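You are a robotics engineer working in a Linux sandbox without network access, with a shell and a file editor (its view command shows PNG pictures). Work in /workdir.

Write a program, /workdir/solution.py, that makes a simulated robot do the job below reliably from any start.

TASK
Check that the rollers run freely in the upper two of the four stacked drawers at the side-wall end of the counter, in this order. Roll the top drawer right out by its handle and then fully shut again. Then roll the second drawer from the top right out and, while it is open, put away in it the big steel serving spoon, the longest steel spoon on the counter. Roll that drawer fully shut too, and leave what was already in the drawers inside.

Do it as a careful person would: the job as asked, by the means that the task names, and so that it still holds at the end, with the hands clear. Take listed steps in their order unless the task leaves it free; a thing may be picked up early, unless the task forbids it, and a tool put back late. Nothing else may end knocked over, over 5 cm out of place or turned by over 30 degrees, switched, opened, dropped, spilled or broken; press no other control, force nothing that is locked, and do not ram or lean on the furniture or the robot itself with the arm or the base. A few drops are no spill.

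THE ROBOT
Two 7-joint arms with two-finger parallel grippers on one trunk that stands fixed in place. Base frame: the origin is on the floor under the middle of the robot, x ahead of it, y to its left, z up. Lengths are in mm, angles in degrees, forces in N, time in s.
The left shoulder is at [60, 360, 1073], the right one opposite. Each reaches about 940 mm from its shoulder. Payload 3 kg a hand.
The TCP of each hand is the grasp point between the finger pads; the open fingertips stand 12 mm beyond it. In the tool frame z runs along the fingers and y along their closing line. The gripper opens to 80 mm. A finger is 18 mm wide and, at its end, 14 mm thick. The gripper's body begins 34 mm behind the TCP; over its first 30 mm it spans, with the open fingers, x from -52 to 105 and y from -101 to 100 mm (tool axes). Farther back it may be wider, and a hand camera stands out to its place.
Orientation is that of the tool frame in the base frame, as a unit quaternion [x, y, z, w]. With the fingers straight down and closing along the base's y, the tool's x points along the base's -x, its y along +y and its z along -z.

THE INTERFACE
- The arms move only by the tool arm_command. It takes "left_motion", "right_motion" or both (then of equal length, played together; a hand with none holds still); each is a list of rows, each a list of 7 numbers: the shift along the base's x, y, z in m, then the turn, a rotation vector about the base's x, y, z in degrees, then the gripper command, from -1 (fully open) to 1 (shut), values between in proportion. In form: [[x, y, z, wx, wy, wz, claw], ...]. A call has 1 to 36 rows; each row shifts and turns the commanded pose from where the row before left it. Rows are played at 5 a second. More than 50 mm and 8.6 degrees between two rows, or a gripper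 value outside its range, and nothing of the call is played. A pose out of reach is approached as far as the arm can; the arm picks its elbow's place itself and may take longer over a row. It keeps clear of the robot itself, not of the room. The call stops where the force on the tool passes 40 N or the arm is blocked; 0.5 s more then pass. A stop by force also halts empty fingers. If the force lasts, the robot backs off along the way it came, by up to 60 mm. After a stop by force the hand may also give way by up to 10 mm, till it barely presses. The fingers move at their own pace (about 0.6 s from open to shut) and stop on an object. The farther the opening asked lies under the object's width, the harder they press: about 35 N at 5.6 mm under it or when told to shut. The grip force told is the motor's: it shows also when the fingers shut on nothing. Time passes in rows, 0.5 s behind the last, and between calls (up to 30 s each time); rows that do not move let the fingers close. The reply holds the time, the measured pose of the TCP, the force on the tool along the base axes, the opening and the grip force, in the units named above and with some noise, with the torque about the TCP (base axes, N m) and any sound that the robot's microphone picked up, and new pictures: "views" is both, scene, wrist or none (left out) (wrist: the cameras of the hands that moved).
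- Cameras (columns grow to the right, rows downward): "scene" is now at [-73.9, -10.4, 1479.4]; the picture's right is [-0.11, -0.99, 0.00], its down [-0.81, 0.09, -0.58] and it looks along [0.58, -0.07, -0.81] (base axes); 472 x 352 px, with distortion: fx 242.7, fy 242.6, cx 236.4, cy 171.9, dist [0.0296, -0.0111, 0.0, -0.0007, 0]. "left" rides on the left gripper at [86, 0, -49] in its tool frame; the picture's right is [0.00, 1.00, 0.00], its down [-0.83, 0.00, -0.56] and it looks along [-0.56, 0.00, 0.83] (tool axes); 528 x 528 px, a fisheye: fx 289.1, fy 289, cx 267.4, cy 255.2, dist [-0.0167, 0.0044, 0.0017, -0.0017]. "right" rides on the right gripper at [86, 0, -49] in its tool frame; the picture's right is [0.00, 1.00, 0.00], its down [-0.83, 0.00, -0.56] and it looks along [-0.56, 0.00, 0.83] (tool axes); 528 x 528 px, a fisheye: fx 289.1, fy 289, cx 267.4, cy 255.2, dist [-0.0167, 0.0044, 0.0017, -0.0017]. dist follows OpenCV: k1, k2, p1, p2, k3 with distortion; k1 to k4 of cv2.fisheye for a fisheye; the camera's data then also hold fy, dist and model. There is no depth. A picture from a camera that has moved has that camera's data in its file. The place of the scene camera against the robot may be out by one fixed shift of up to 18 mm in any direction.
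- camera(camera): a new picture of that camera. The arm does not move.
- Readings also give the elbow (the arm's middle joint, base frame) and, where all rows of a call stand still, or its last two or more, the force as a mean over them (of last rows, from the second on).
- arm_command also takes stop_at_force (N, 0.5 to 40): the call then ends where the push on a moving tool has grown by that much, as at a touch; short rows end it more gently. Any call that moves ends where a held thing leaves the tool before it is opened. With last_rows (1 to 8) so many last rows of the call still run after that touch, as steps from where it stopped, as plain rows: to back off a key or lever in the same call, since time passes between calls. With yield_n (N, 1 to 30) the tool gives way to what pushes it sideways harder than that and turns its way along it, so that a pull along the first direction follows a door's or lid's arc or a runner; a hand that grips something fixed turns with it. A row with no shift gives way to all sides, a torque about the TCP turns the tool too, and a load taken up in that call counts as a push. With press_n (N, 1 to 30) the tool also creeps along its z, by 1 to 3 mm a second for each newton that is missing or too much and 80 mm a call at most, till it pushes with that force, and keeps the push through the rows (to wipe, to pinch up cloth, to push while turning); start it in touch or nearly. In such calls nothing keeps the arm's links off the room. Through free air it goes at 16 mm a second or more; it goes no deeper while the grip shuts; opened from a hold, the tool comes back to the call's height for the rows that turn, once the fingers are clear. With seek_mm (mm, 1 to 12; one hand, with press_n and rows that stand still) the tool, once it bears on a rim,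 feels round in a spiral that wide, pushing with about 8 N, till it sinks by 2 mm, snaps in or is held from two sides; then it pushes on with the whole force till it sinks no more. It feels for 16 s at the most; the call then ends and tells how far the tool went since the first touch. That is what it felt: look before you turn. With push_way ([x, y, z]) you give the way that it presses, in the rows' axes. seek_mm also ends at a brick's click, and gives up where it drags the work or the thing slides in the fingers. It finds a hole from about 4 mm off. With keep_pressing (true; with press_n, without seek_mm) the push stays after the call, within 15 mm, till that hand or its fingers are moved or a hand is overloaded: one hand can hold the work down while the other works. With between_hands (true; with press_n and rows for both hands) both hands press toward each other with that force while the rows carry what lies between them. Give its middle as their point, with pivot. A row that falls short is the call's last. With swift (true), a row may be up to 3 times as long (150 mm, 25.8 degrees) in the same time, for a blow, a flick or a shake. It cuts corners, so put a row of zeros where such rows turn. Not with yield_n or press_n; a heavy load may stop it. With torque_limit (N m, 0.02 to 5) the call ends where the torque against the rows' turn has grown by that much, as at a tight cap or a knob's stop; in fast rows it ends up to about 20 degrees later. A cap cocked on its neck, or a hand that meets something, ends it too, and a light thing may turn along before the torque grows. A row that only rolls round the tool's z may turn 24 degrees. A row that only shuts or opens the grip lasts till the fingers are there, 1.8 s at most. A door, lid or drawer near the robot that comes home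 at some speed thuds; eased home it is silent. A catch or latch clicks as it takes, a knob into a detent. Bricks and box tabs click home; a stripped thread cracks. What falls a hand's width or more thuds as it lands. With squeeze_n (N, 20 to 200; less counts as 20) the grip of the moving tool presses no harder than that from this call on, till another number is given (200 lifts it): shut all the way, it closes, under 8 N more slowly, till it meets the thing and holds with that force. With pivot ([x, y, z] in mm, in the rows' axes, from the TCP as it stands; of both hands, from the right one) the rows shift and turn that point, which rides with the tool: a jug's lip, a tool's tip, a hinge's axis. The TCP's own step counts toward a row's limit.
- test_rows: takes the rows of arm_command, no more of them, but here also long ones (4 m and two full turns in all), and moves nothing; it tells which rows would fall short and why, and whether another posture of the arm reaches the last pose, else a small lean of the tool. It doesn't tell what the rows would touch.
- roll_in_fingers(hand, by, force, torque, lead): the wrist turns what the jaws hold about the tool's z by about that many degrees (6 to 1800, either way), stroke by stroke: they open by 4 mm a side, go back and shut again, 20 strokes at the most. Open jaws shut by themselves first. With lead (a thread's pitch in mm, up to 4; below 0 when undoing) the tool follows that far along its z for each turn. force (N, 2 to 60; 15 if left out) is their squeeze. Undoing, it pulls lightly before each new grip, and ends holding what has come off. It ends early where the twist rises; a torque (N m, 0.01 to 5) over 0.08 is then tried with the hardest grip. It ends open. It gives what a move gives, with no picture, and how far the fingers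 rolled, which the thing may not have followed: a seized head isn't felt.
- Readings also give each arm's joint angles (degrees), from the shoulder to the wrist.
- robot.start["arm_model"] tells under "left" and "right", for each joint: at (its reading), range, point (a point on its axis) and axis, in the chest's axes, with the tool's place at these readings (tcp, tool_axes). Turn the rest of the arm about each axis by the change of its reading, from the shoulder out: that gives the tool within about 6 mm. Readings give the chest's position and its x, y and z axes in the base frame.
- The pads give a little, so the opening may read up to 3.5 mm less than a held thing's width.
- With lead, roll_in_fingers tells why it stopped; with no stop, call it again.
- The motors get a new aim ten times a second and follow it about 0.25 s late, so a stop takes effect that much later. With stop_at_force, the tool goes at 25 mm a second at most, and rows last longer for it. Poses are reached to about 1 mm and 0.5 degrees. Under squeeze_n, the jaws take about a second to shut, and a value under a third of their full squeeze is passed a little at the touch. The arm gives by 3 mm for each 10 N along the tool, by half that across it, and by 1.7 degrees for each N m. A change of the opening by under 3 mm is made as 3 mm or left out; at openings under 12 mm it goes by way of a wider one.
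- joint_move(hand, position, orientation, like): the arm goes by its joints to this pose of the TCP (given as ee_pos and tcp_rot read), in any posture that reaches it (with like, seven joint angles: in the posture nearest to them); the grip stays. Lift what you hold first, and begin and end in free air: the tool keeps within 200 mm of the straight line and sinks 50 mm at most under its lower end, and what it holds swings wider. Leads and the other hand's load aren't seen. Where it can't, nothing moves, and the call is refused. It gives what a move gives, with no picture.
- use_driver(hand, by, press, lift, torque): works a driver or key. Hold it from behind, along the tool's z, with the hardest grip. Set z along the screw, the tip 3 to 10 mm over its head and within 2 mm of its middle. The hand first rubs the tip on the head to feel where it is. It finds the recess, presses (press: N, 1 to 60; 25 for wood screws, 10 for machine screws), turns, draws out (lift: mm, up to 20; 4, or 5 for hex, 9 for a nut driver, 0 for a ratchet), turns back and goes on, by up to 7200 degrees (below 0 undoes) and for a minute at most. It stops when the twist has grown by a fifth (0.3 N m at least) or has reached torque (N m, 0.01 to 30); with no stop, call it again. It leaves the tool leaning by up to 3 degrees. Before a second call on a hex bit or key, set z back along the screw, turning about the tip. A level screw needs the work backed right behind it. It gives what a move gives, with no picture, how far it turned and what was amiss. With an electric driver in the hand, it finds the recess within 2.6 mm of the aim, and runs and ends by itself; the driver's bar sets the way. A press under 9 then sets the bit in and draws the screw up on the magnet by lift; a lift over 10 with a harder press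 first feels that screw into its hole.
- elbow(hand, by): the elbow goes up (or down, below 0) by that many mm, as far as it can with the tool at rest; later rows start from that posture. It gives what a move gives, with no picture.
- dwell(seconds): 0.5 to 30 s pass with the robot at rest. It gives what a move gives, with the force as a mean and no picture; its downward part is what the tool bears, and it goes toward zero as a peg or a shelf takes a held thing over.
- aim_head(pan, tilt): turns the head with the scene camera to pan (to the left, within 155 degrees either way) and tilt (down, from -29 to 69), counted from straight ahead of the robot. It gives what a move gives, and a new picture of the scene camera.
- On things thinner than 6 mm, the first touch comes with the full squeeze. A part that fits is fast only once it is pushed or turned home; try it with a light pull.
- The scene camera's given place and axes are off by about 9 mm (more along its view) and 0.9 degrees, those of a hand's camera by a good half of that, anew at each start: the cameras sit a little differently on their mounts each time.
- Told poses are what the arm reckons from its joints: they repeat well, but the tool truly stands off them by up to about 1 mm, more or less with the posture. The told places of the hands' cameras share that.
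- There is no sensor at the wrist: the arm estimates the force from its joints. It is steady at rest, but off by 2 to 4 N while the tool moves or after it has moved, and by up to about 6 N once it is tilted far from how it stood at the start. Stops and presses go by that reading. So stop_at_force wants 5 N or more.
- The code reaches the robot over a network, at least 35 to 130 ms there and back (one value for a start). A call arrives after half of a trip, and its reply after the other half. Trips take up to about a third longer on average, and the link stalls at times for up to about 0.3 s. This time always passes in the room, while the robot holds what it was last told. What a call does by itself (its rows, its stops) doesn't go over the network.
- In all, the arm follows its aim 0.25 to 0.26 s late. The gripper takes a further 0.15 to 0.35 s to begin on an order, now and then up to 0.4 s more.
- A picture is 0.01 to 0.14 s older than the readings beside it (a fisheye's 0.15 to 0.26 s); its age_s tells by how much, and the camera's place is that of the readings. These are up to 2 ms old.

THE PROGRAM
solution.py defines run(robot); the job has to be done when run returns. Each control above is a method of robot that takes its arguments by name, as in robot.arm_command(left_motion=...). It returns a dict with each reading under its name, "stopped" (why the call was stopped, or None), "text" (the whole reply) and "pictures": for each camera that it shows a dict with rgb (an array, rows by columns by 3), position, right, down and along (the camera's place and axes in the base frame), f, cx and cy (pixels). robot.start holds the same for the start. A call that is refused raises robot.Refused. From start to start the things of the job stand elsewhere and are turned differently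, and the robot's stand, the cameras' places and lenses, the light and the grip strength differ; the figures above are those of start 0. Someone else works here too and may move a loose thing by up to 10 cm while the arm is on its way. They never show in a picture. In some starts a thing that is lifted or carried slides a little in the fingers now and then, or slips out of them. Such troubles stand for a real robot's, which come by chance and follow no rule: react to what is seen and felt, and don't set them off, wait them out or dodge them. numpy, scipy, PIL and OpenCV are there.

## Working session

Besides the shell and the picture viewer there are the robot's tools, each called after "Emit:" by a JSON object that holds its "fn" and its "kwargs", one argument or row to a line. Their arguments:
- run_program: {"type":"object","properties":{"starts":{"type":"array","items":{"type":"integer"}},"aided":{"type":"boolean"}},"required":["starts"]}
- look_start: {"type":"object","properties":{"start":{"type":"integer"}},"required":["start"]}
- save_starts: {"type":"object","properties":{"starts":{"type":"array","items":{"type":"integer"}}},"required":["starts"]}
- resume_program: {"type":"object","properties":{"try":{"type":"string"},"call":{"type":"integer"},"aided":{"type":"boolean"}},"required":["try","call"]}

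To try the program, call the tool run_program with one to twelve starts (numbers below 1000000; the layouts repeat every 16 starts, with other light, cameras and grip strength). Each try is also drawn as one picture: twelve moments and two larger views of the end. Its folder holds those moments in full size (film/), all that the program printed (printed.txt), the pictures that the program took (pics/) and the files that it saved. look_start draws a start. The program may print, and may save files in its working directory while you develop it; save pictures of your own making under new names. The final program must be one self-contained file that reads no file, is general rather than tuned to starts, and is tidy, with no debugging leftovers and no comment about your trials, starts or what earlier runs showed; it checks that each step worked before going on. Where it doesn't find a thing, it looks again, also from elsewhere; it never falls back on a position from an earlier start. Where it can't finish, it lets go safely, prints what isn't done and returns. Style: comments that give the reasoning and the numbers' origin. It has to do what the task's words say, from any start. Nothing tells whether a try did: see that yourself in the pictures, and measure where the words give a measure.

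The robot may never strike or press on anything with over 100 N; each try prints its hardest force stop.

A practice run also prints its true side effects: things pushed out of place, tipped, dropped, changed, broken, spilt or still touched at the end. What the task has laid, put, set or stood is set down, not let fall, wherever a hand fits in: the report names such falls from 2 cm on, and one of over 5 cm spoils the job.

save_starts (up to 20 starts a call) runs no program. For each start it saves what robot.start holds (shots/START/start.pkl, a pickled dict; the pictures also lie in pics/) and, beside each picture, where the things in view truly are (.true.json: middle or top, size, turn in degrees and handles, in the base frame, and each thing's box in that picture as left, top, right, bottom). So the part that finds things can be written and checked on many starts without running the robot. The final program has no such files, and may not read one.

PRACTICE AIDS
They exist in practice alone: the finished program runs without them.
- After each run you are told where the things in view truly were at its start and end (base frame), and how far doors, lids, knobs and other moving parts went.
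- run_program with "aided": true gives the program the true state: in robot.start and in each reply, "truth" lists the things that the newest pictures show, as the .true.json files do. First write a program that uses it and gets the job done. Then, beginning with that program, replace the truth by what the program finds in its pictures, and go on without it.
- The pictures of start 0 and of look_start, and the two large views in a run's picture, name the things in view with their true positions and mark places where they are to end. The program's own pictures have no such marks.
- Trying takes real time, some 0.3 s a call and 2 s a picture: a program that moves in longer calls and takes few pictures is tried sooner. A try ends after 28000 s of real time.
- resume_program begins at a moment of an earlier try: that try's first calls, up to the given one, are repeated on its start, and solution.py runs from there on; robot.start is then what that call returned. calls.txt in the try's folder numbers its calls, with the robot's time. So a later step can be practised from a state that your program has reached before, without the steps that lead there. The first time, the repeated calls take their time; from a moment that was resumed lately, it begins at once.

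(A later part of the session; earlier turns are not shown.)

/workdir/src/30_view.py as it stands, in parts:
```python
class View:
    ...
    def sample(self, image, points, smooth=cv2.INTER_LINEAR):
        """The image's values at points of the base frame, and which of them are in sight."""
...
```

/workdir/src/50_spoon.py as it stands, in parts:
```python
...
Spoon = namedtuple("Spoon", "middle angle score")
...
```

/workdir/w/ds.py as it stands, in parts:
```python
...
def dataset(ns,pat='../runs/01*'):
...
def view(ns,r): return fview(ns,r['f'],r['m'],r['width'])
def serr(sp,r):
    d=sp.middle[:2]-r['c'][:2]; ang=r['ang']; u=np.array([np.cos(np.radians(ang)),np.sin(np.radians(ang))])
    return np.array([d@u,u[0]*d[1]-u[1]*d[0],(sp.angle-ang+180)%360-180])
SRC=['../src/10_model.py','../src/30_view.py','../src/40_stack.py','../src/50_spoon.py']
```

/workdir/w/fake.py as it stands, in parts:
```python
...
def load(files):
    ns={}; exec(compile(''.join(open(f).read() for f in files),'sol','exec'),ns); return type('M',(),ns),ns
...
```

```bash
cd /workdir && cat src/70_putaway.py
```

```text
# A way to hold the spoon: whether the camera is over the bowl (1) or the handle (-1), and the
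# hand's pitch, roll and yaw in degrees against the spoon, which lengthen the arm's reach.
Grip = namedtuple("Grip", "side pitch roll yaw")


class Fumble(Exception):
    """The spoon is not, or no longer, where it was thought to be."""


class Spooning:
    """Finds the spoon, picks it up and lays it in the open second drawer."""

    # In pictures the spoon's outline scores 0.39 to 0.76, and anything else on the counter 0.4 at most.
    LIKELY, SURE = 0.36, 0.46
    HOVER = 150.0  # from this height the hand's camera sees the whole spoon
    OVER_COUNTER = [((a, n, 1130), roll) for a, n, roll in (
        (-150, -130, 0), (-200, -130, 70), (0, -110, -20), (-350, -130, 0), (-150, -240, 20), (-550, -130, 0))]

    def __init__(self, job):
        self.job, self.hand, self.stack = job, job.reacher, job.stack
        self.out = job.slid[1]
        self.over_drawer = [((a, max(self.out * 0.45, 150), z), roll) for a, z, roll in (
            (-30, 900, 0), (0, 880, 70), (20, 880, -60))]
        # The spoon's tip lies 30 mm behind the front wall, or less to keep its end in the open.
        self.lane_n = max(self.out - INSIDE_FRONT - 164, min(122, self.out - INSIDE_FRONT - 148))
        self.lanes, self.way_back = [], []

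    def survey_drawer(self):
        self.hand.set_opening(80)
        views = list(itertools.islice(self.job.views_from(self.hand, self.over_drawer, "look into the drawer"), 2))
        if not views:
            raise Trouble("the inside of the drawer could not be seen")
        lanes = free_lanes(views, self.stack, self.lane_n)
        self.lanes = [lane for lane in lanes if lane.cost < lanes[0].cost + 8]
        self.job.log('lanes', ' '.join('%.1f:%d/%d/%d' % l for l in self.lanes))  #DEV

    def search(self, view):
        """The best match in a view: on the counter if the camera is over that, else in the drawer."""
        a, n, z = self.stack.local(view.pose()[0])
        if z > COUNTER_Z + 150:
            spoon = search_spoon(view, self.stack, COUNTER_Z, (a - 400, min(a + 400, WALL_A)), (-400, 10))
        else:
            spoon = search_spoon(view, self.stack, FLOOR_Z, (-230, 230),
                                 (max(self.out - INSIDE_BACK, -100), self.out - INSIDE_FRONT))
        self.job.log('search', spoon.middle.round(), spoon.angle, round(spoon.score, 2))  #DEV
        return spoon

    def find(self, stations):
        """Looks from station after station until it is sure; returns the best match."""
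        best = Spoon(None, None, 0.0)
        for view in self.job.views_from(self.hand, stations, "look for the spoon"):
            best = max(best, self.search(view), key=lambda spoon: spoon.score)
            if best.score > self.SURE:
                break
        if best.score < self.LIKELY:
            raise Trouble("the spoon is nowhere to be seen")
        return best

    def pose(self, middle, angle, grip, lifted=0.0):
        """The leg that holds a spoon, lying or lifted at this place and angle, with this grip."""
        way = self.stack.a * np.cos(np.radians(angle)) + self.stack.n * np.sin(np.radians(angle))
        level_way = turn(UP, grip.yaw) @ way
        orientation = turn(level_way, grip.roll) @ tool_axes(-UP, grip.side * level_way) @ turn((0, 1, 0), grip.pitch)
        # The fingertips' lowest corner stays 4 mm over the ground, or 2 mm where the hand leans.
        height = max(16, 2 + np.abs(orientation[2]) @ (9, GRIP_OPENING / 2 + 14, 12))
        return Leg(self.stack.point(middle) + GRIP_AT * way + (height + lifted) * UP, orientation)

    def picking(self, spoon, grip):
        return [self.pose(spoon.middle, spoon.angle, grip, lifted) for lifted in (self.HOVER, 0)]

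    def carrying(self, spoon, grip, lane):
        """Legs from the pick to the floor of the drawer, all over the counter or the drawer."""
        # Shutting fingers turn the spoon square to themselves, so only their pitch is kept.
        held = grip._replace(roll=lane.lean * np.sign(lane.angle), yaw=0)
        place = np.array([lane.a, self.lane_n, FLOOR_Z])
        # A drawer that the deck stops leaves less than the spoon's length open. The spoon then
        # comes down slantwise, and is turned under the top drawer, over the other utensils.
        entry, slant = place, 0
        if self.lane_n < 165:
            entry = np.array([lane.a, (self.out - INSIDE_FRONT + 6) / 2, FLOOR_Z])
            slant = 40 * np.sign(np.sin(np.radians(spoon.angle - lane.angle)) + 1e-6)
        if spoon.middle[2] >= COUNTER_Z:
            # Forward first, so that the turning spoon keeps off the dishes behind.
            legs = [self.pose(spoon.middle + (0, forward, 0), spoon.angle, grip, 35) for forward in (0, 40)]
            legs.append(self.pose(entry, lane.angle + slant, held, 35 + COUNTER_Z - FLOOR_Z))
        else:
            # To the drawer's middle first, where it can turn without meeting a wall.
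            middle = (np.clip(spoon.middle[0], -100, 100), entry[1], FLOOR_Z)
            legs = [self.pose((*at[:2], FLOOR_Z), spoon.angle, grip, 75) for at in (spoon.middle, middle)]
        if slant:
            legs.append(self.pose(entry, lane.angle + slant, held, 75))
        return legs + [self.pose(place, lane.angle, held, lifted) for lifted in (75, 0)]

    def plan(self, spoon):
        """Goes over the spoon with the grip that best serves the whole way; returns it and the lane."""
        def awkward(grip):
            return abs(grip.pitch) / 3 + abs(grip.roll) / 1.5 + abs(grip.yaw) / 0.8

        grips = [Grip(*grip) for grip in itertools.product((1, -1), (0, 10, -12, -24), (0, 8, -8, 16, -16), (0, 20, -20))]
        merits, _ = self.hand.plan([(awkward(grip), self.picking(spoon, grip)) for grip in grips], 4)
        ranked = [grips[i] for i in np.argsort(-merits)]
        best = [grip for side in (1, -1) for grip in [grip for grip in ranked if grip.side == side][:4]]
        choices = list(itertools.product(best, self.lanes))
        options = [(awkward(grip) + lane.cost, self.picking(spoon, grip) + self.carrying(spoon, grip, lane)) for grip, lane in choices]
        grip, lane = choices[self.hand.travel(options, "the spoon")]
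        self.job.log('choice', grip, '%.1f:%d/%d/%d' % lane)  #DEV
        return grip, lane

    def has_spoon(self):
        return self.hand.width > 1  # even turned on edge it is 2 mm thick

    def pick(self, spoon):
        """Takes the spoon by its handle's edges; returns its lane and the legs that lead there."""
        hand = self.hand
        for _ in range(4):
            grip, lane = self.plan(spoon)
            # Look again from close above: the spoon may have been moved meanwhile.
            planned, spoon = spoon, self.search(hand.view())
            if spoon.score < self.LIKELY:
                raise Fumble
            if np.linalg.norm(spoon.middle - planned.middle) < 20 and abs((spoon.angle - planned.angle + 180) % 360 - 180) < 6:
                break
        else:
            raise Fumble
        down = self.picking(spoon, grip)[1]
        hand.claw = 1 - GRIP_OPENING / 40
        # The last 40 mm are felt, for the fingers would meet a spoon that has been moved since.
        blocked = hand.move(down.position + 40 * UP, down.orientation, speed=70) or hand.feel(down.position)
        if not blocked or hand.position[2] < down.position[2] + 3:
            hand.set_opening(0)
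        self.job.log('pick', hand.width, self.stack.local(hand.position).round(1), hand.reading('grasp_force'))  #DEV
        # The handle tapers, so its width tells where it is held: 8 mm at the neck, over 9.3 mm behind it.
        if not 6.5 < hand.width < 9.3:
            self.let_go()
            raise Fumble
        self.way_back = [down]
        return lane, self.carrying(spoon, grip, lane)

    def check_hold(self, width):
        """A change of the width may be a slip that is still going on, so it is then read again."""
        if self.has_spoon() and abs(self.hand.width - width) > 1:
            self.job.log('width changed', self.hand.width)  #DEV
            self.job.state = self.job.robot.dwell(seconds=0.5)
        if not self.has_spoon():
            self.job.log('SLIP', self.stack.local(self.hand.position).round(), self.job.state.get('heard'))  #DEV
            self.let_go()
            raise Fumble

    def carry(self, lane, legs):
        """Lays the held spoon down at the end of the legs, or back where it was if something is in the way."""
        hand = self.hand
        for leg in legs:
            width = hand.width
            if leg is legs[-1]:
                hand.feel(leg.position - 6 * UP, force=7)
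                # More than 15 mm up, it is not the floor that the hand has met.
                stopped = hand.position[2] > leg.position[2] + 15
            else:
                stopped = hand.move(leg.position, leg.orientation, speed=110)
            self.job.log('leg', self.stack.local(hand.position).round(), (hand.position - leg.position).round(1), hand.width)  #DEV
            self.check_hold(width)
            if stopped:
                self.lanes = [other for other in self.lanes if other is not lane] or self.lanes
                self.put_back()
                raise Fumble
            self.way_back.append(leg)
        self.let_go()

    def put_back(self):
        while len(self.way_back) > 1:
            leg = self.way_back.pop()
            self.hand.move(leg.position, leg.orientation, speed=110)
        self.hand.feel(self.way_back[0].position - 6 * UP, force=7)
        self.let_go()

    def let_go(self):
        self.hand.set_opening(GRIP_OPENING)
        self.way_back = []
        above = self.stack.local(self.hand.position)[2]
        self.hand.move(self.hand.position + min(self.HOVER, 1080 - above) * UP, speed=100)
        self.hand.set_opening(80)

    def lies_in(self, lane):
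        """Whether the spoon is seen within 30 mm and 12 degrees of its lane."""
        along, out = (middle + np.arange(-30, 31.0, 2) for middle in (lane.a, self.lane_n))
        views = itertools.chain([self.hand.view()], self.job.views_from(self.hand, self.over_drawer, "look into the drawer"))
        for view in views:
            spoon = match_spoon(view, self.stack, FLOOR_Z, along, out, lane.angle + np.arange(-12, 12.1, 2), 1.5)
            self.job.log('lies', spoon.middle.round(), spoon.angle, round(spoon.score, 2))  #DEV
            if spoon.score > self.LIKELY:
                return True
        return False

    def put_away(self):
        self.survey_drawer()
        stations = self.OVER_COUNTER
        for _ in range(8):
            spoon = self.find(stations)
            try:
                lane, legs = self.pick(spoon)
                # From here on it may also fall into the drawer.
                stations = self.OVER_COUNTER[:2] + self.over_drawer + self.OVER_COUNTER[2:]
                self.carry(lane, legs)
            except Fumble:
                continue
            if self.lies_in(lane):
                return
        raise Trouble("the spoon could not be held")


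def run(robot):
    job = Job(robot)
    job.find_stack()
    job.park()
    drawers = Drawers(job)
    drawers.pull_out(0)
    drawers.push_shut(0)
    drawers.pull_out(1)
    if drawers.hand is job.reacher:
        drawers.release()
    try:
        Spooning(job).put_away()
    except Trouble as t:
        print(t); job.log('TROUBLE', t)
    if drawers.hand is not job.reacher:
        job.park()
    drawers.push_shut(1)
```

```bash
cd /workdir && cat w/ds.py w/t_dr2.py w/dry2.py w/mo.py; ls; ls tries 2>/dev/null | tail -20
```

```text
from fake import *
import os
def dataset(ns,pat='../runs/01*'):
    out=[]
    for d in sorted(glob.glob(pat)):
        if not os.path.exists(d+'/views.txt'): continue
        L=[json.loads(l) for l in open(d+'/views.txt')][1:]; pics={}
        for f in sorted(glob.glob(d+'/pics/*right.png'))[1:]: pics.setdefault(tuple(np.round(json.load(open(f[:-4]+'.json'))['position'])),[]).append(f)
        for l in L:
            fs=pics.get(tuple(np.round(l['pos'][0]))) or [v for k,v in pics.items() if v and np.abs(np.array(k)-l['pos'][0]).max()<1.1][:1] and [v for k,v in pics.items() if v and np.abs(np.array(k)-l['pos'][0]).max()<1.1][0]
            if not fs: continue
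            f=fs.pop(0); st=ns['Stack'](*l['stack']); eye=st.local(l['pos'][0]); t=l['spoon']
            r=dict(f=f,st=st,m={k:np.array(v) for k,v in l['mounts'].items()},slid=l['slid'],width=l['width'],eye=eye,t=t,c=None,ang=None)
            if t:
                u=np.array([np.cos(np.radians(t['yaw'])),np.sin(np.radians(t['yaw'])),0])@st.axes.T
                r['c'],r['ang']=st.local(t['centre']),np.degrees(np.arctan2(u[1],u[0]))
            on=t and abs(r['c'][2]-916)<4 and r['c'][1]<0; ind=t and r['c'][2]<680 and l['width']>20
            if l['slid'][1]<100: kind='other'
            elif l['width']<20: kind='held'
            elif eye[2]>1150: kind='over' if on else 'bare'
            elif eye[2]>1060: kind='hover' if on else 'barehover'
            elif eye[2]>985 and eye[1]<100: kind='low'
            else: kind='drawer' if ind else 'empty'
            r['kind']=kind; out.append(r)
    return out
def view(ns,r): return fview(ns,r['f'],r['m'],r['width'])
def serr(sp,r):
    d=sp.middle[:2]-r['c'][:2]; ang=r['ang']; u=np.array([np.cos(np.radians(ang)),np.sin(np.radians(ang))])
    return np.array([d@u,u[0]*d[1]-u[1]*d[0],(sp.angle-ang+180)%360-180])
SRC=['../src/10_model.py','../src/30_view.py','../src/40_stack.py','../src/50_spoon.py']
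from ds import *
import pickle
M,ns=load(SRC); D=dataset(ns); Spoon=ns['Spoon']; np.set_printoptions(linewidth=200,suppress=True,precision=2)
for i,C in sorted(pickle.load(open('dr0.pkl','rb'))+pickle.load(open('dr1.pkl','rb'))):
    r=D[i]; b=Spoon(*max(C,key=lambda c:c[2]))
    if r['kind']=='empty': print(r['f'][8:19],'empty',np.array([c[2] for c in C]),b.middle.round(),b.angle)
    else: print(r['f'][8:19],np.array([c[2] for c in C]),'lvl',b.middle[2]-617,'true',r['c'][2]-628,r['t']['tilt'],serr(b,r).round())
from ds import *
import pickle,os
M,ns=load(['../solution.py']); np.set_printoptions(linewidth=200,suppress=True); UP=ns['UP']
class F(Fake):
    def arm_command(s,**k):
        k.pop('stop_at_force',0); r=super().arm_command(**k); r['stopped']=None; return r
ns['Hand'].view=lambda s:None
ns['Job'].log=lambda s,*a:setattr(s,'last',a) if a[0]=='plan' else setattr(s,'choice',a) if a[0]=='choice' else None
D=dataset(ns); E=[r for r in D if r['kind']=='empty']
def setup(k):
    job=ns['Job'](F(k,ns)); st=job.stack=tstack(ns,k)
    list(job.views_from(job.reacher,(((-60,110,1000),-30),((-60,110,1000),30)),'x')); job.park(); d=ns['Drawers'](job); out=d.free_travel(); out-=4*(out<475)
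    for dr in(0,1):
        o=d.grips(dr); legs=o[d.hand.travel(o,'h',legs=2)][1]; d.hand.move(legs[2].position); d.hand.move(legs[2].position+out*st.n)
        if dr==0: d.hand.move(legs[2].position); d.hand.move(legs[2].position+70*st.n)
    job.slid[1]=out
    if d.hand is job.reacher: d.hand.move(d.hand.position+70*st.n)
    S=ns['Spooning'](job); list(ns['itertools'].islice(job.views_from(S.hand,S.over_drawer,'x'),2))
    e=[r for r in E if abs(r['slid'][1]-out)<12]; e=[r for r in e if r['f'][:20]==e[0]['f'][:20]][:2]
    lanes=ns['free_lanes']([view(ns,r) for r in e],e[0]['st'],S.lane_n); S.lanes=[l for l in lanes if l.cost<lanes[0].cost+8]
    next(job.views_from(S.hand,S.OVER_COUNTER,'x')); return job,S
if __name__=='__main__':
  N=int(sys.argv[1])
  for k in map(int,sys.argv[2:]):
    job,S=setup(k); st=job.stack; t=truth(k)['serving spoon']; u=np.array([np.cos(np.radians(t['yaw'])),np.sin(np.radians(t['yaw'])),0])@st.axes.T
    c,ang=st.local(t['centre']),np.degrees(np.arctan2(u[1],u[0])); s0=job.robot.st; rng=np.random.default_rng(k)
    print('==',k,' '.join('%.1f:%d/%d/%d'%l for l in S.lanes))
    for i in range(N):
        while True:
            d=100*np.exp(1j*rng.uniform(0,6.28))*(i>0)*rng.uniform(.6,1); m=np.array([c[0]+d.real,c[1]+d.imag,905]); an=ang+(i>0)*rng.uniform(-15,15)
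            if -305<m[1]-134*abs(np.sin(np.radians(an))) and m[1]<-25 or i==0: break
        job.robot.st=job.state=s0
        try: g,l=S.plan(ns['Spoon'](m,an,1)); print('  ',m[:2].round(),round(an),tuple(g),job.choice[2],*job.last[3:],flush=True)
        except ns['Trouble'] as e: print('  ',m[:2].round(),round(an),'NO WAY',flush=True)
import sys,cv2,numpy as np
# usage: mo.py out cols scale gamma files...
out,cols,sc,g=sys.argv[1],int(sys.argv[2]),float(sys.argv[3]),float(sys.argv[4])
ims=[]
for f in sys.argv[5:]:
    im=cv2.imread(f); im=cv2.resize(im,None,fx=sc,fy=sc,interpolation=cv2.INTER_AREA if sc<1 else cv2.INTER_CUBIC)
    im=(255*(im/255.)**g).astype(np.uint8)
    cv2.putText(im,f.split('/')[-3][-9:]+' '+f.split('/')[-1][:-4] if f.count('/')>1 else f,(3,14),0,0.45,(0,255,255),1); ims.append(im)
H=max(i.shape[0] for i in ims);W=max(i.shape[1] for i in ims)
rows=(len(ims)+cols-1)//cols; M=np.zeros((rows*H,cols*W,3),np.uint8)
for k,i in enumerate(ims): M[k//cols*H:k//cols*H+i.shape[0],k%cols*W:k%cols*W+i.shape[1]]=i
cv2.imwrite(out,M)
build.sh
pics
runs
shots
solution.py
src
start0
w
```

```bash
cd /workdir/w && cat t_dr.py; cat > t_dark.py <<'E'
from ds import *
import pickle
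from scipy import ndimage
M,ns=load(SRC); D=dataset(ns); Spoon=ns['Spoon']; np.set_printoptions(linewidth=200,suppress=True,precision=2)
def dark(v,st,sp):
    c=sp.middle[0]+1j*sp.middle[1]+90*np.exp(1j*np.radians(sp.angle))
    al=c.real+np.arange(-70,71,2.); ou=c.imag+np.arange(-70,71,2.)
    t,seen=v.sample(v.tones,ns['plane'](st,al,ou,sp.middle[2]+14))
    L=t[...,0]; inner=L[26:45,26:45]
    return np.array([inner.mean()-np.median(L[seen]), np.percentile(inner,90)-np.median(L[seen]), inner.std(),inner.mean()-np.median(v.light[100:400,100:400])])
for i,C in sorted(pickle.load(open('dr0.pkl','rb'))+pickle.load(open('dr1.pkl','rb'))):
    r=D[i]; b=Spoon(*C[0]); v=view(ns,r)
    print(r['f'][8:35],r['kind'],round(b.score,2),b.middle.round(),b.angle,dark(v,r['st'],b), '' if r['kind']=='empty' else serr(b,r).round())
E
python3 t_dark.py
```

```text
from ds import *
import pickle
M,ns=load(SRC); D=dataset(ns); Spoon=ns['Spoon']; part=int(sys.argv[1]); res=[]
L=[i for i,r in enumerate(D) if r['kind']=='drawer' and '/014' not in r['f']]+[i for i,r in enumerate(D) if r['kind']=='empty'][::3]
for i in L[part::2]:
    r=D[i]; v=view(ns,r); out=r['slid'][1]
    res.append((i,[tuple(ns['search_spoon'](v,r['st'],617+l,(-230,230),(max(out-550,-100),out-75))) for l in (0,15,30,45)]))
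pickle.dump(res,open(f'dr{part}.pkl','wb'))
010_start0/pics/054_right.p empty 0.4 [190. 161. 617.] 268.0 [-0.88 -0.64  0.28 -1.03] 
010_start0/pics/103_right.p drawer 0.63 [ 25. 202. 617.] 88.5 [-0.45 -0.18  0.27  0.32] [-1. -2. -1.]
011_start1/pics/058_right.p empty 0.43 [194. 175. 617.] 265.5 [-0.9  -0.7   0.22 -1.17] 
011_start11/pics/054_right. empty 0.35 [187. 158. 617.] 262.5 [-0.96 -0.72  0.28 -1.05] 
011_start12/pics/058_right. empty 0.46 [189. 158. 617.] 266.0 [-0.94 -0.79  0.18 -1.12] 
011_start12/pics/102_right. drawer 0.48 [ 20. 217. 617.] 269.0 [-0.13  0.27  0.4  -0.2 ] [-1. -0. -1.]
011_start2/pics/102_right.p drawer 0.58 [  6. 211. 617.] 272.0 [-0.19  0.17  0.38 -0.24] [ 0. -2.  1.]
011_start3/pics/054_right.p empty 0.31 [ 83. 240. 617.] 85.5 [-0.72 -0.03  0.58  0.07] 
011_start4/pics/058_right.p empty 0.43 [193. 187. 617.] 265.5 [-0.8  -0.62  0.23 -1.13] 
011_start4/pics/141_right.p drawer 0.48 [ 24. 247. 617.] 270.0 [-0.19  0.25  0.4  -0.26] [-3. -2. -0.]
011_start5/pics/121_right.p drawer 0.56 [ 19. 233. 617.] 93.5 [-0.11  0.25  0.36  0.18] [ 1. -1.  1.]
011_start6/pics/053_right.p empty 0.36 [186. 192. 617.] 270.0 [-0.87 -0.67  0.23 -1.15] 
011_start6/pics/102_right.p drawer 0.6 [ 19. 230. 617.] 89.5 [-0.37 -0.12  0.26  0.21] [-1.  0.  0.]
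011_start8/pics/059_right.p empty 0.41 [188. 186. 617.] 266.0 [-0.8  -0.65  0.15 -1.05] 
011_start9/pics/102_right.p drawer 0.47 [ 20. 131. 617.] 270.5 [-0.36  0.11  0.4  -0.3 ] [-2. -0.  0.]
012_start17/pics/036_right. empty 0.41 [192. 186. 617.] 267.0 [-0.89 -0.69  0.23 -1.09] 
012_start17/pics/133_right. drawer 0.58 [-105.  228.  617.] 89.5 [-0.2   0.23  0.31  0.29] [-0.  1.  1.]
012_start17/pics/138_right. drawer 0.64 [-104.  228.  617.] 89.5 [-0.2   0.24  0.32  0.24] [-0. -0.  1.]
012_start17/pics/142_right. drawer 0.56 [-104.  228.  617.] 89.5 [-0.23  0.23  0.33  0.04] [-0. -0.  1.]
012_start19/pics/041_right. empty 0.31 [ 82. 240. 617.] 89.0 [-0.82 -0.03  0.61  0.11] 
012_start19/pics/134_right. drawer 0.59 [-103.  221.  617.] 93.0 [-0.59 -0.22  0.28  0.29] [-3.  1.  1.]
012_start19/pics/139_right. drawer 0.36 [192. 171. 617.] 266.0 [-0.85 -0.65  0.2  -1.22] [ -61. -292.  174.]
012_start19/pics/144_right. drawer 0.56 [-100.  226.  617.] 91.0 [-0.63 -0.17  0.31  0.09] [ 2. -2. -1.]
012_start24/pics/036_right. empty 0.34 [ 80. 231. 617.] 85.5 [-0.74 -0.01  0.64  0.28] 
012_start24/pics/134_right. drawer 0.65 [-107.  144.  617.] 99.0 [-0.42 -0.12  0.3   0.17] [ 6. -0. -2.]
012_start24/pics/139_right. drawer 0.67 [-106.  141.  617.] 99.0 [-0.45 -0.14  0.35  0.06] [ 3. -1. -2.]
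012_start24/pics/144_right. drawer 0.46 [-106.  143.  617.] 97.0 [-0.14  0.12  0.29 -0.  ] [ 5. -1. -4.]
012_start26/pics/041_right. empty 0.32 [ 82. 240. 617.] 88.5 [-0.75 -0.01  0.61  0.22] 
012_start27/pics/059_right. empty 0.3 [-190.  -80.  617.] 206.0 [-0.11  0.18  0.24 -0.36] 
013_start16/pics/126_right. drawer 0.63 [ 43. 170. 617.] 289.0 [-0.06  0.36  0.44 -0.04] [-2.  0.  1.]
013_start16/pics/131_right. drawer 0.54 [ 40. 172. 617.] 288.5 [ 0.03  0.42  0.43 -0.08] [-5. -2.  1.]
013_start16/pics/136_right. drawer 0.48 [ 81. 178. 617.] 268.5 [ 0.03  0.28  0.33 -0.07] [  2.  39. -19.]
013_start20/pics/035_right. empty 0.34 [ 83. 238. 617.] 87.0 [-0.8  -0.03  0.63  0.12] 
013_start20/pics/133_right. drawer 0.61 [ 16. 196. 617.] 81.0 [-0.36 -0.07  0.25  0.18] [-1. -7.  3.]
013_start20/pics/138_right. drawer 0.51 [ 17. 197. 617.] 83.0 [-0.41 -0.09  0.26  0.04] [ 0. -7.  5.]
013_start20/pics/143_right. drawer 0.65 [  5. 199. 617.] 74.0 [-0.49 -0.27  0.26 -0.06] [-1.  5. -4.]
013_start21/pics/040_right. empty 0.4 [193. 177. 617.] 265.5 [-0.97 -0.73  0.25 -1.16] 
013_start21/pics/133_right. drawer 0.46 [-28. 145. 617.] 278.5 [-0.58 -0.08  0.38 -0.48] [30. -6. -3.]
013_start21/pics/138_right. drawer 0.52 [-21. 155. 617.] 280.0 [-0.43  0.06  0.44 -0.44] [22.  3. -1.]
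013_start21/pics/143_right. drawer 0.4 [-49. 146. 617.] 275.0 [-0.27  0.21  0.45 -0.34] [ 25. -27.  -6.]
013_start22/pics/133_right. drawer 0.75 [-93. 232. 617.] 85.5 [-0.59 -0.29  0.28  0.17] [-0.  1.  0.]
013_start22/pics/138_right. drawer 0.74 [-93. 232. 617.] 85.5 [-0.5  -0.11  0.3   0.13] [-0.  1.  0.]
013_start22/pics/143_right. drawer 0.59 [-91. 231. 617.] 84.5 [-0.54 -0.11  0.32  0.06] [-1. -1. -1.]
013_start25/pics/035_right. empty 0.37 [184.  49. 617.] 262.5 [-0.63 -0.4   0.24 -0.93] 
013_start25/pics/135_right. drawer 0.47 [-37. 176. 617.] 244.5 [-0.15  0.49  0.51 -0.12] [5. 7. 2.]
013_start25/pics/139_right. drawer 0.52 [-28. 192. 617.] 237.5 [-0.12  0.42  0.45 -0.3 ] [-14.   7.  -5.]
013_start25/pics/144_right. drawer 0.38 [189.  79. 617.] 266.0 [-0.89 -0.78  0.14 -1.16] [-15. 252.  24.]
013_start28/pics/040_right. empty 0.47 [191. 156. 617.] 266.0 [-0.84 -0.68  0.15 -1.03] 
013_start28/pics/134_right. drawer 0.49 [-13.  83. 617.] 242.0 [-0.05  0.77  0.53  0.1 ] [35. 15.  5.]
013_start28/pics/139_right. drawer 0.45 [191. 157. 617.] 266.0 [-0.84 -0.7   0.16 -1.02] [-137.  146.   29.]
013_start28/pics/143_right. drawer 0.46 [-31.  90. 617.] 234.5 [-0.24  0.41  0.5  -0.29] [39. -4. -3.]
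013_start29/pics/133_right. drawer 0.45 [-17. 219. 617.] 260.5 [-0.43  0.03  0.38 -0.46] [-8.  1. -1.]
013_start29/pics/138_right. drawer 0.54 [-18. 213. 617.] 260.0 [-0.18  0.33  0.46 -0.32] [-3.  1. -1.]
013_start29/pics/143_right. drawer 0.39 [-23. 214. 617.] 264.5 [-0.33  0.18  0.46 -0.54] [-3. -4.  3.]
013_start30/pics/036_right. empty 0.32 [ 83. 237. 617.] 87.5 [-0.78 -0.03  0.63  0.09] 
013_start30/pics/134_right. drawer 0.49 [-99. 176. 617.] 103.5 [-0.59 -0.32  0.25  0.12] [ 2.  9. -6.]
013_start30/pics/139_right. drawer 0.61 [-92. 176. 617.] 108.0 [-0.54 -0.23  0.27  0.14] [-0.  3. -2.]
013_start30/pics/144_right. drawer 0.36 [-109.  173.  617.] 97.5 [-0.63 -0.35  0.26 -0.02] [  2.  20. -12.]
013_start31/pics/041_right. empty 0.46 [191. 158. 617.] 266.0 [-0.85 -0.65  0.23 -1.09] 
013_start31/pics/135_right. drawer 0.58 [ -3. 174. 617.] 85.5 [-0.15  0.12  0.28  0.3 ] [-2. -3.  1.]
013_start31/pics/139_right. drawer 0.54 [ -1. 174. 617.] 87.5 [-0.2  -0.    0.28  0.09] [-1. -5.  3.]
013_start31/pics/144_right. drawer 0.55 [-13. 176. 617.] 79.0 [-0.32 -0.13  0.27  0.04] [-1.  7. -5.]
013_start39/pics/138_right. drawer 0.62 [ -1. 200. 617.] 80.0 [-0.26  0.01  0.25  0.09] [-2. -6.  5.]
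013_start39/pics/142_right. drawer 0.55 [ -3. 200. 617.] 79.0 [-0.31 -0.02  0.26 -0.05] [-2. -5.  4.]
013_start39/pics/147_right. drawer 0.54 [-16. 204. 617.] 71.5 [-0.46 -0.21  0.3  -0.02] [-2.  9. -3.]
014_start1/pics/055_right.p empty 0.31 [ 81. 238. 617.] 85.0 [-0.72 -0.02  0.58 -0.01] 
014_start10/pics/061_right. empty 0.41 [185. 180. 617.] 270.5 [-0.95 -0.73  0.26 -1.27] 
014_start14/pics/054_right. empty 0.34 [ 81. 231. 617.] 85.5 [-0.74 -0.03  0.58  0.14] 
014_start15/pics/058_right. empty 0.42 [190. 156. 617.] 265.5 [-0.8  -0.65  0.18 -1.03] 
014_start27/pics/054_right. empty 0.31 [ 82. 232. 617.] 84.0 [-0.69 -0.    0.59 -0.07] 
014_start3/pics/059_right.p empty 0.43 [194. 180. 617.] 266.0 [-0.87 -0.65  0.24 -1.17] 
014_start8/pics/054_right.p empty 0.32 [ 81. 238. 617.] 85.0 [-0.73 -0.02  0.62  0.03] 
```

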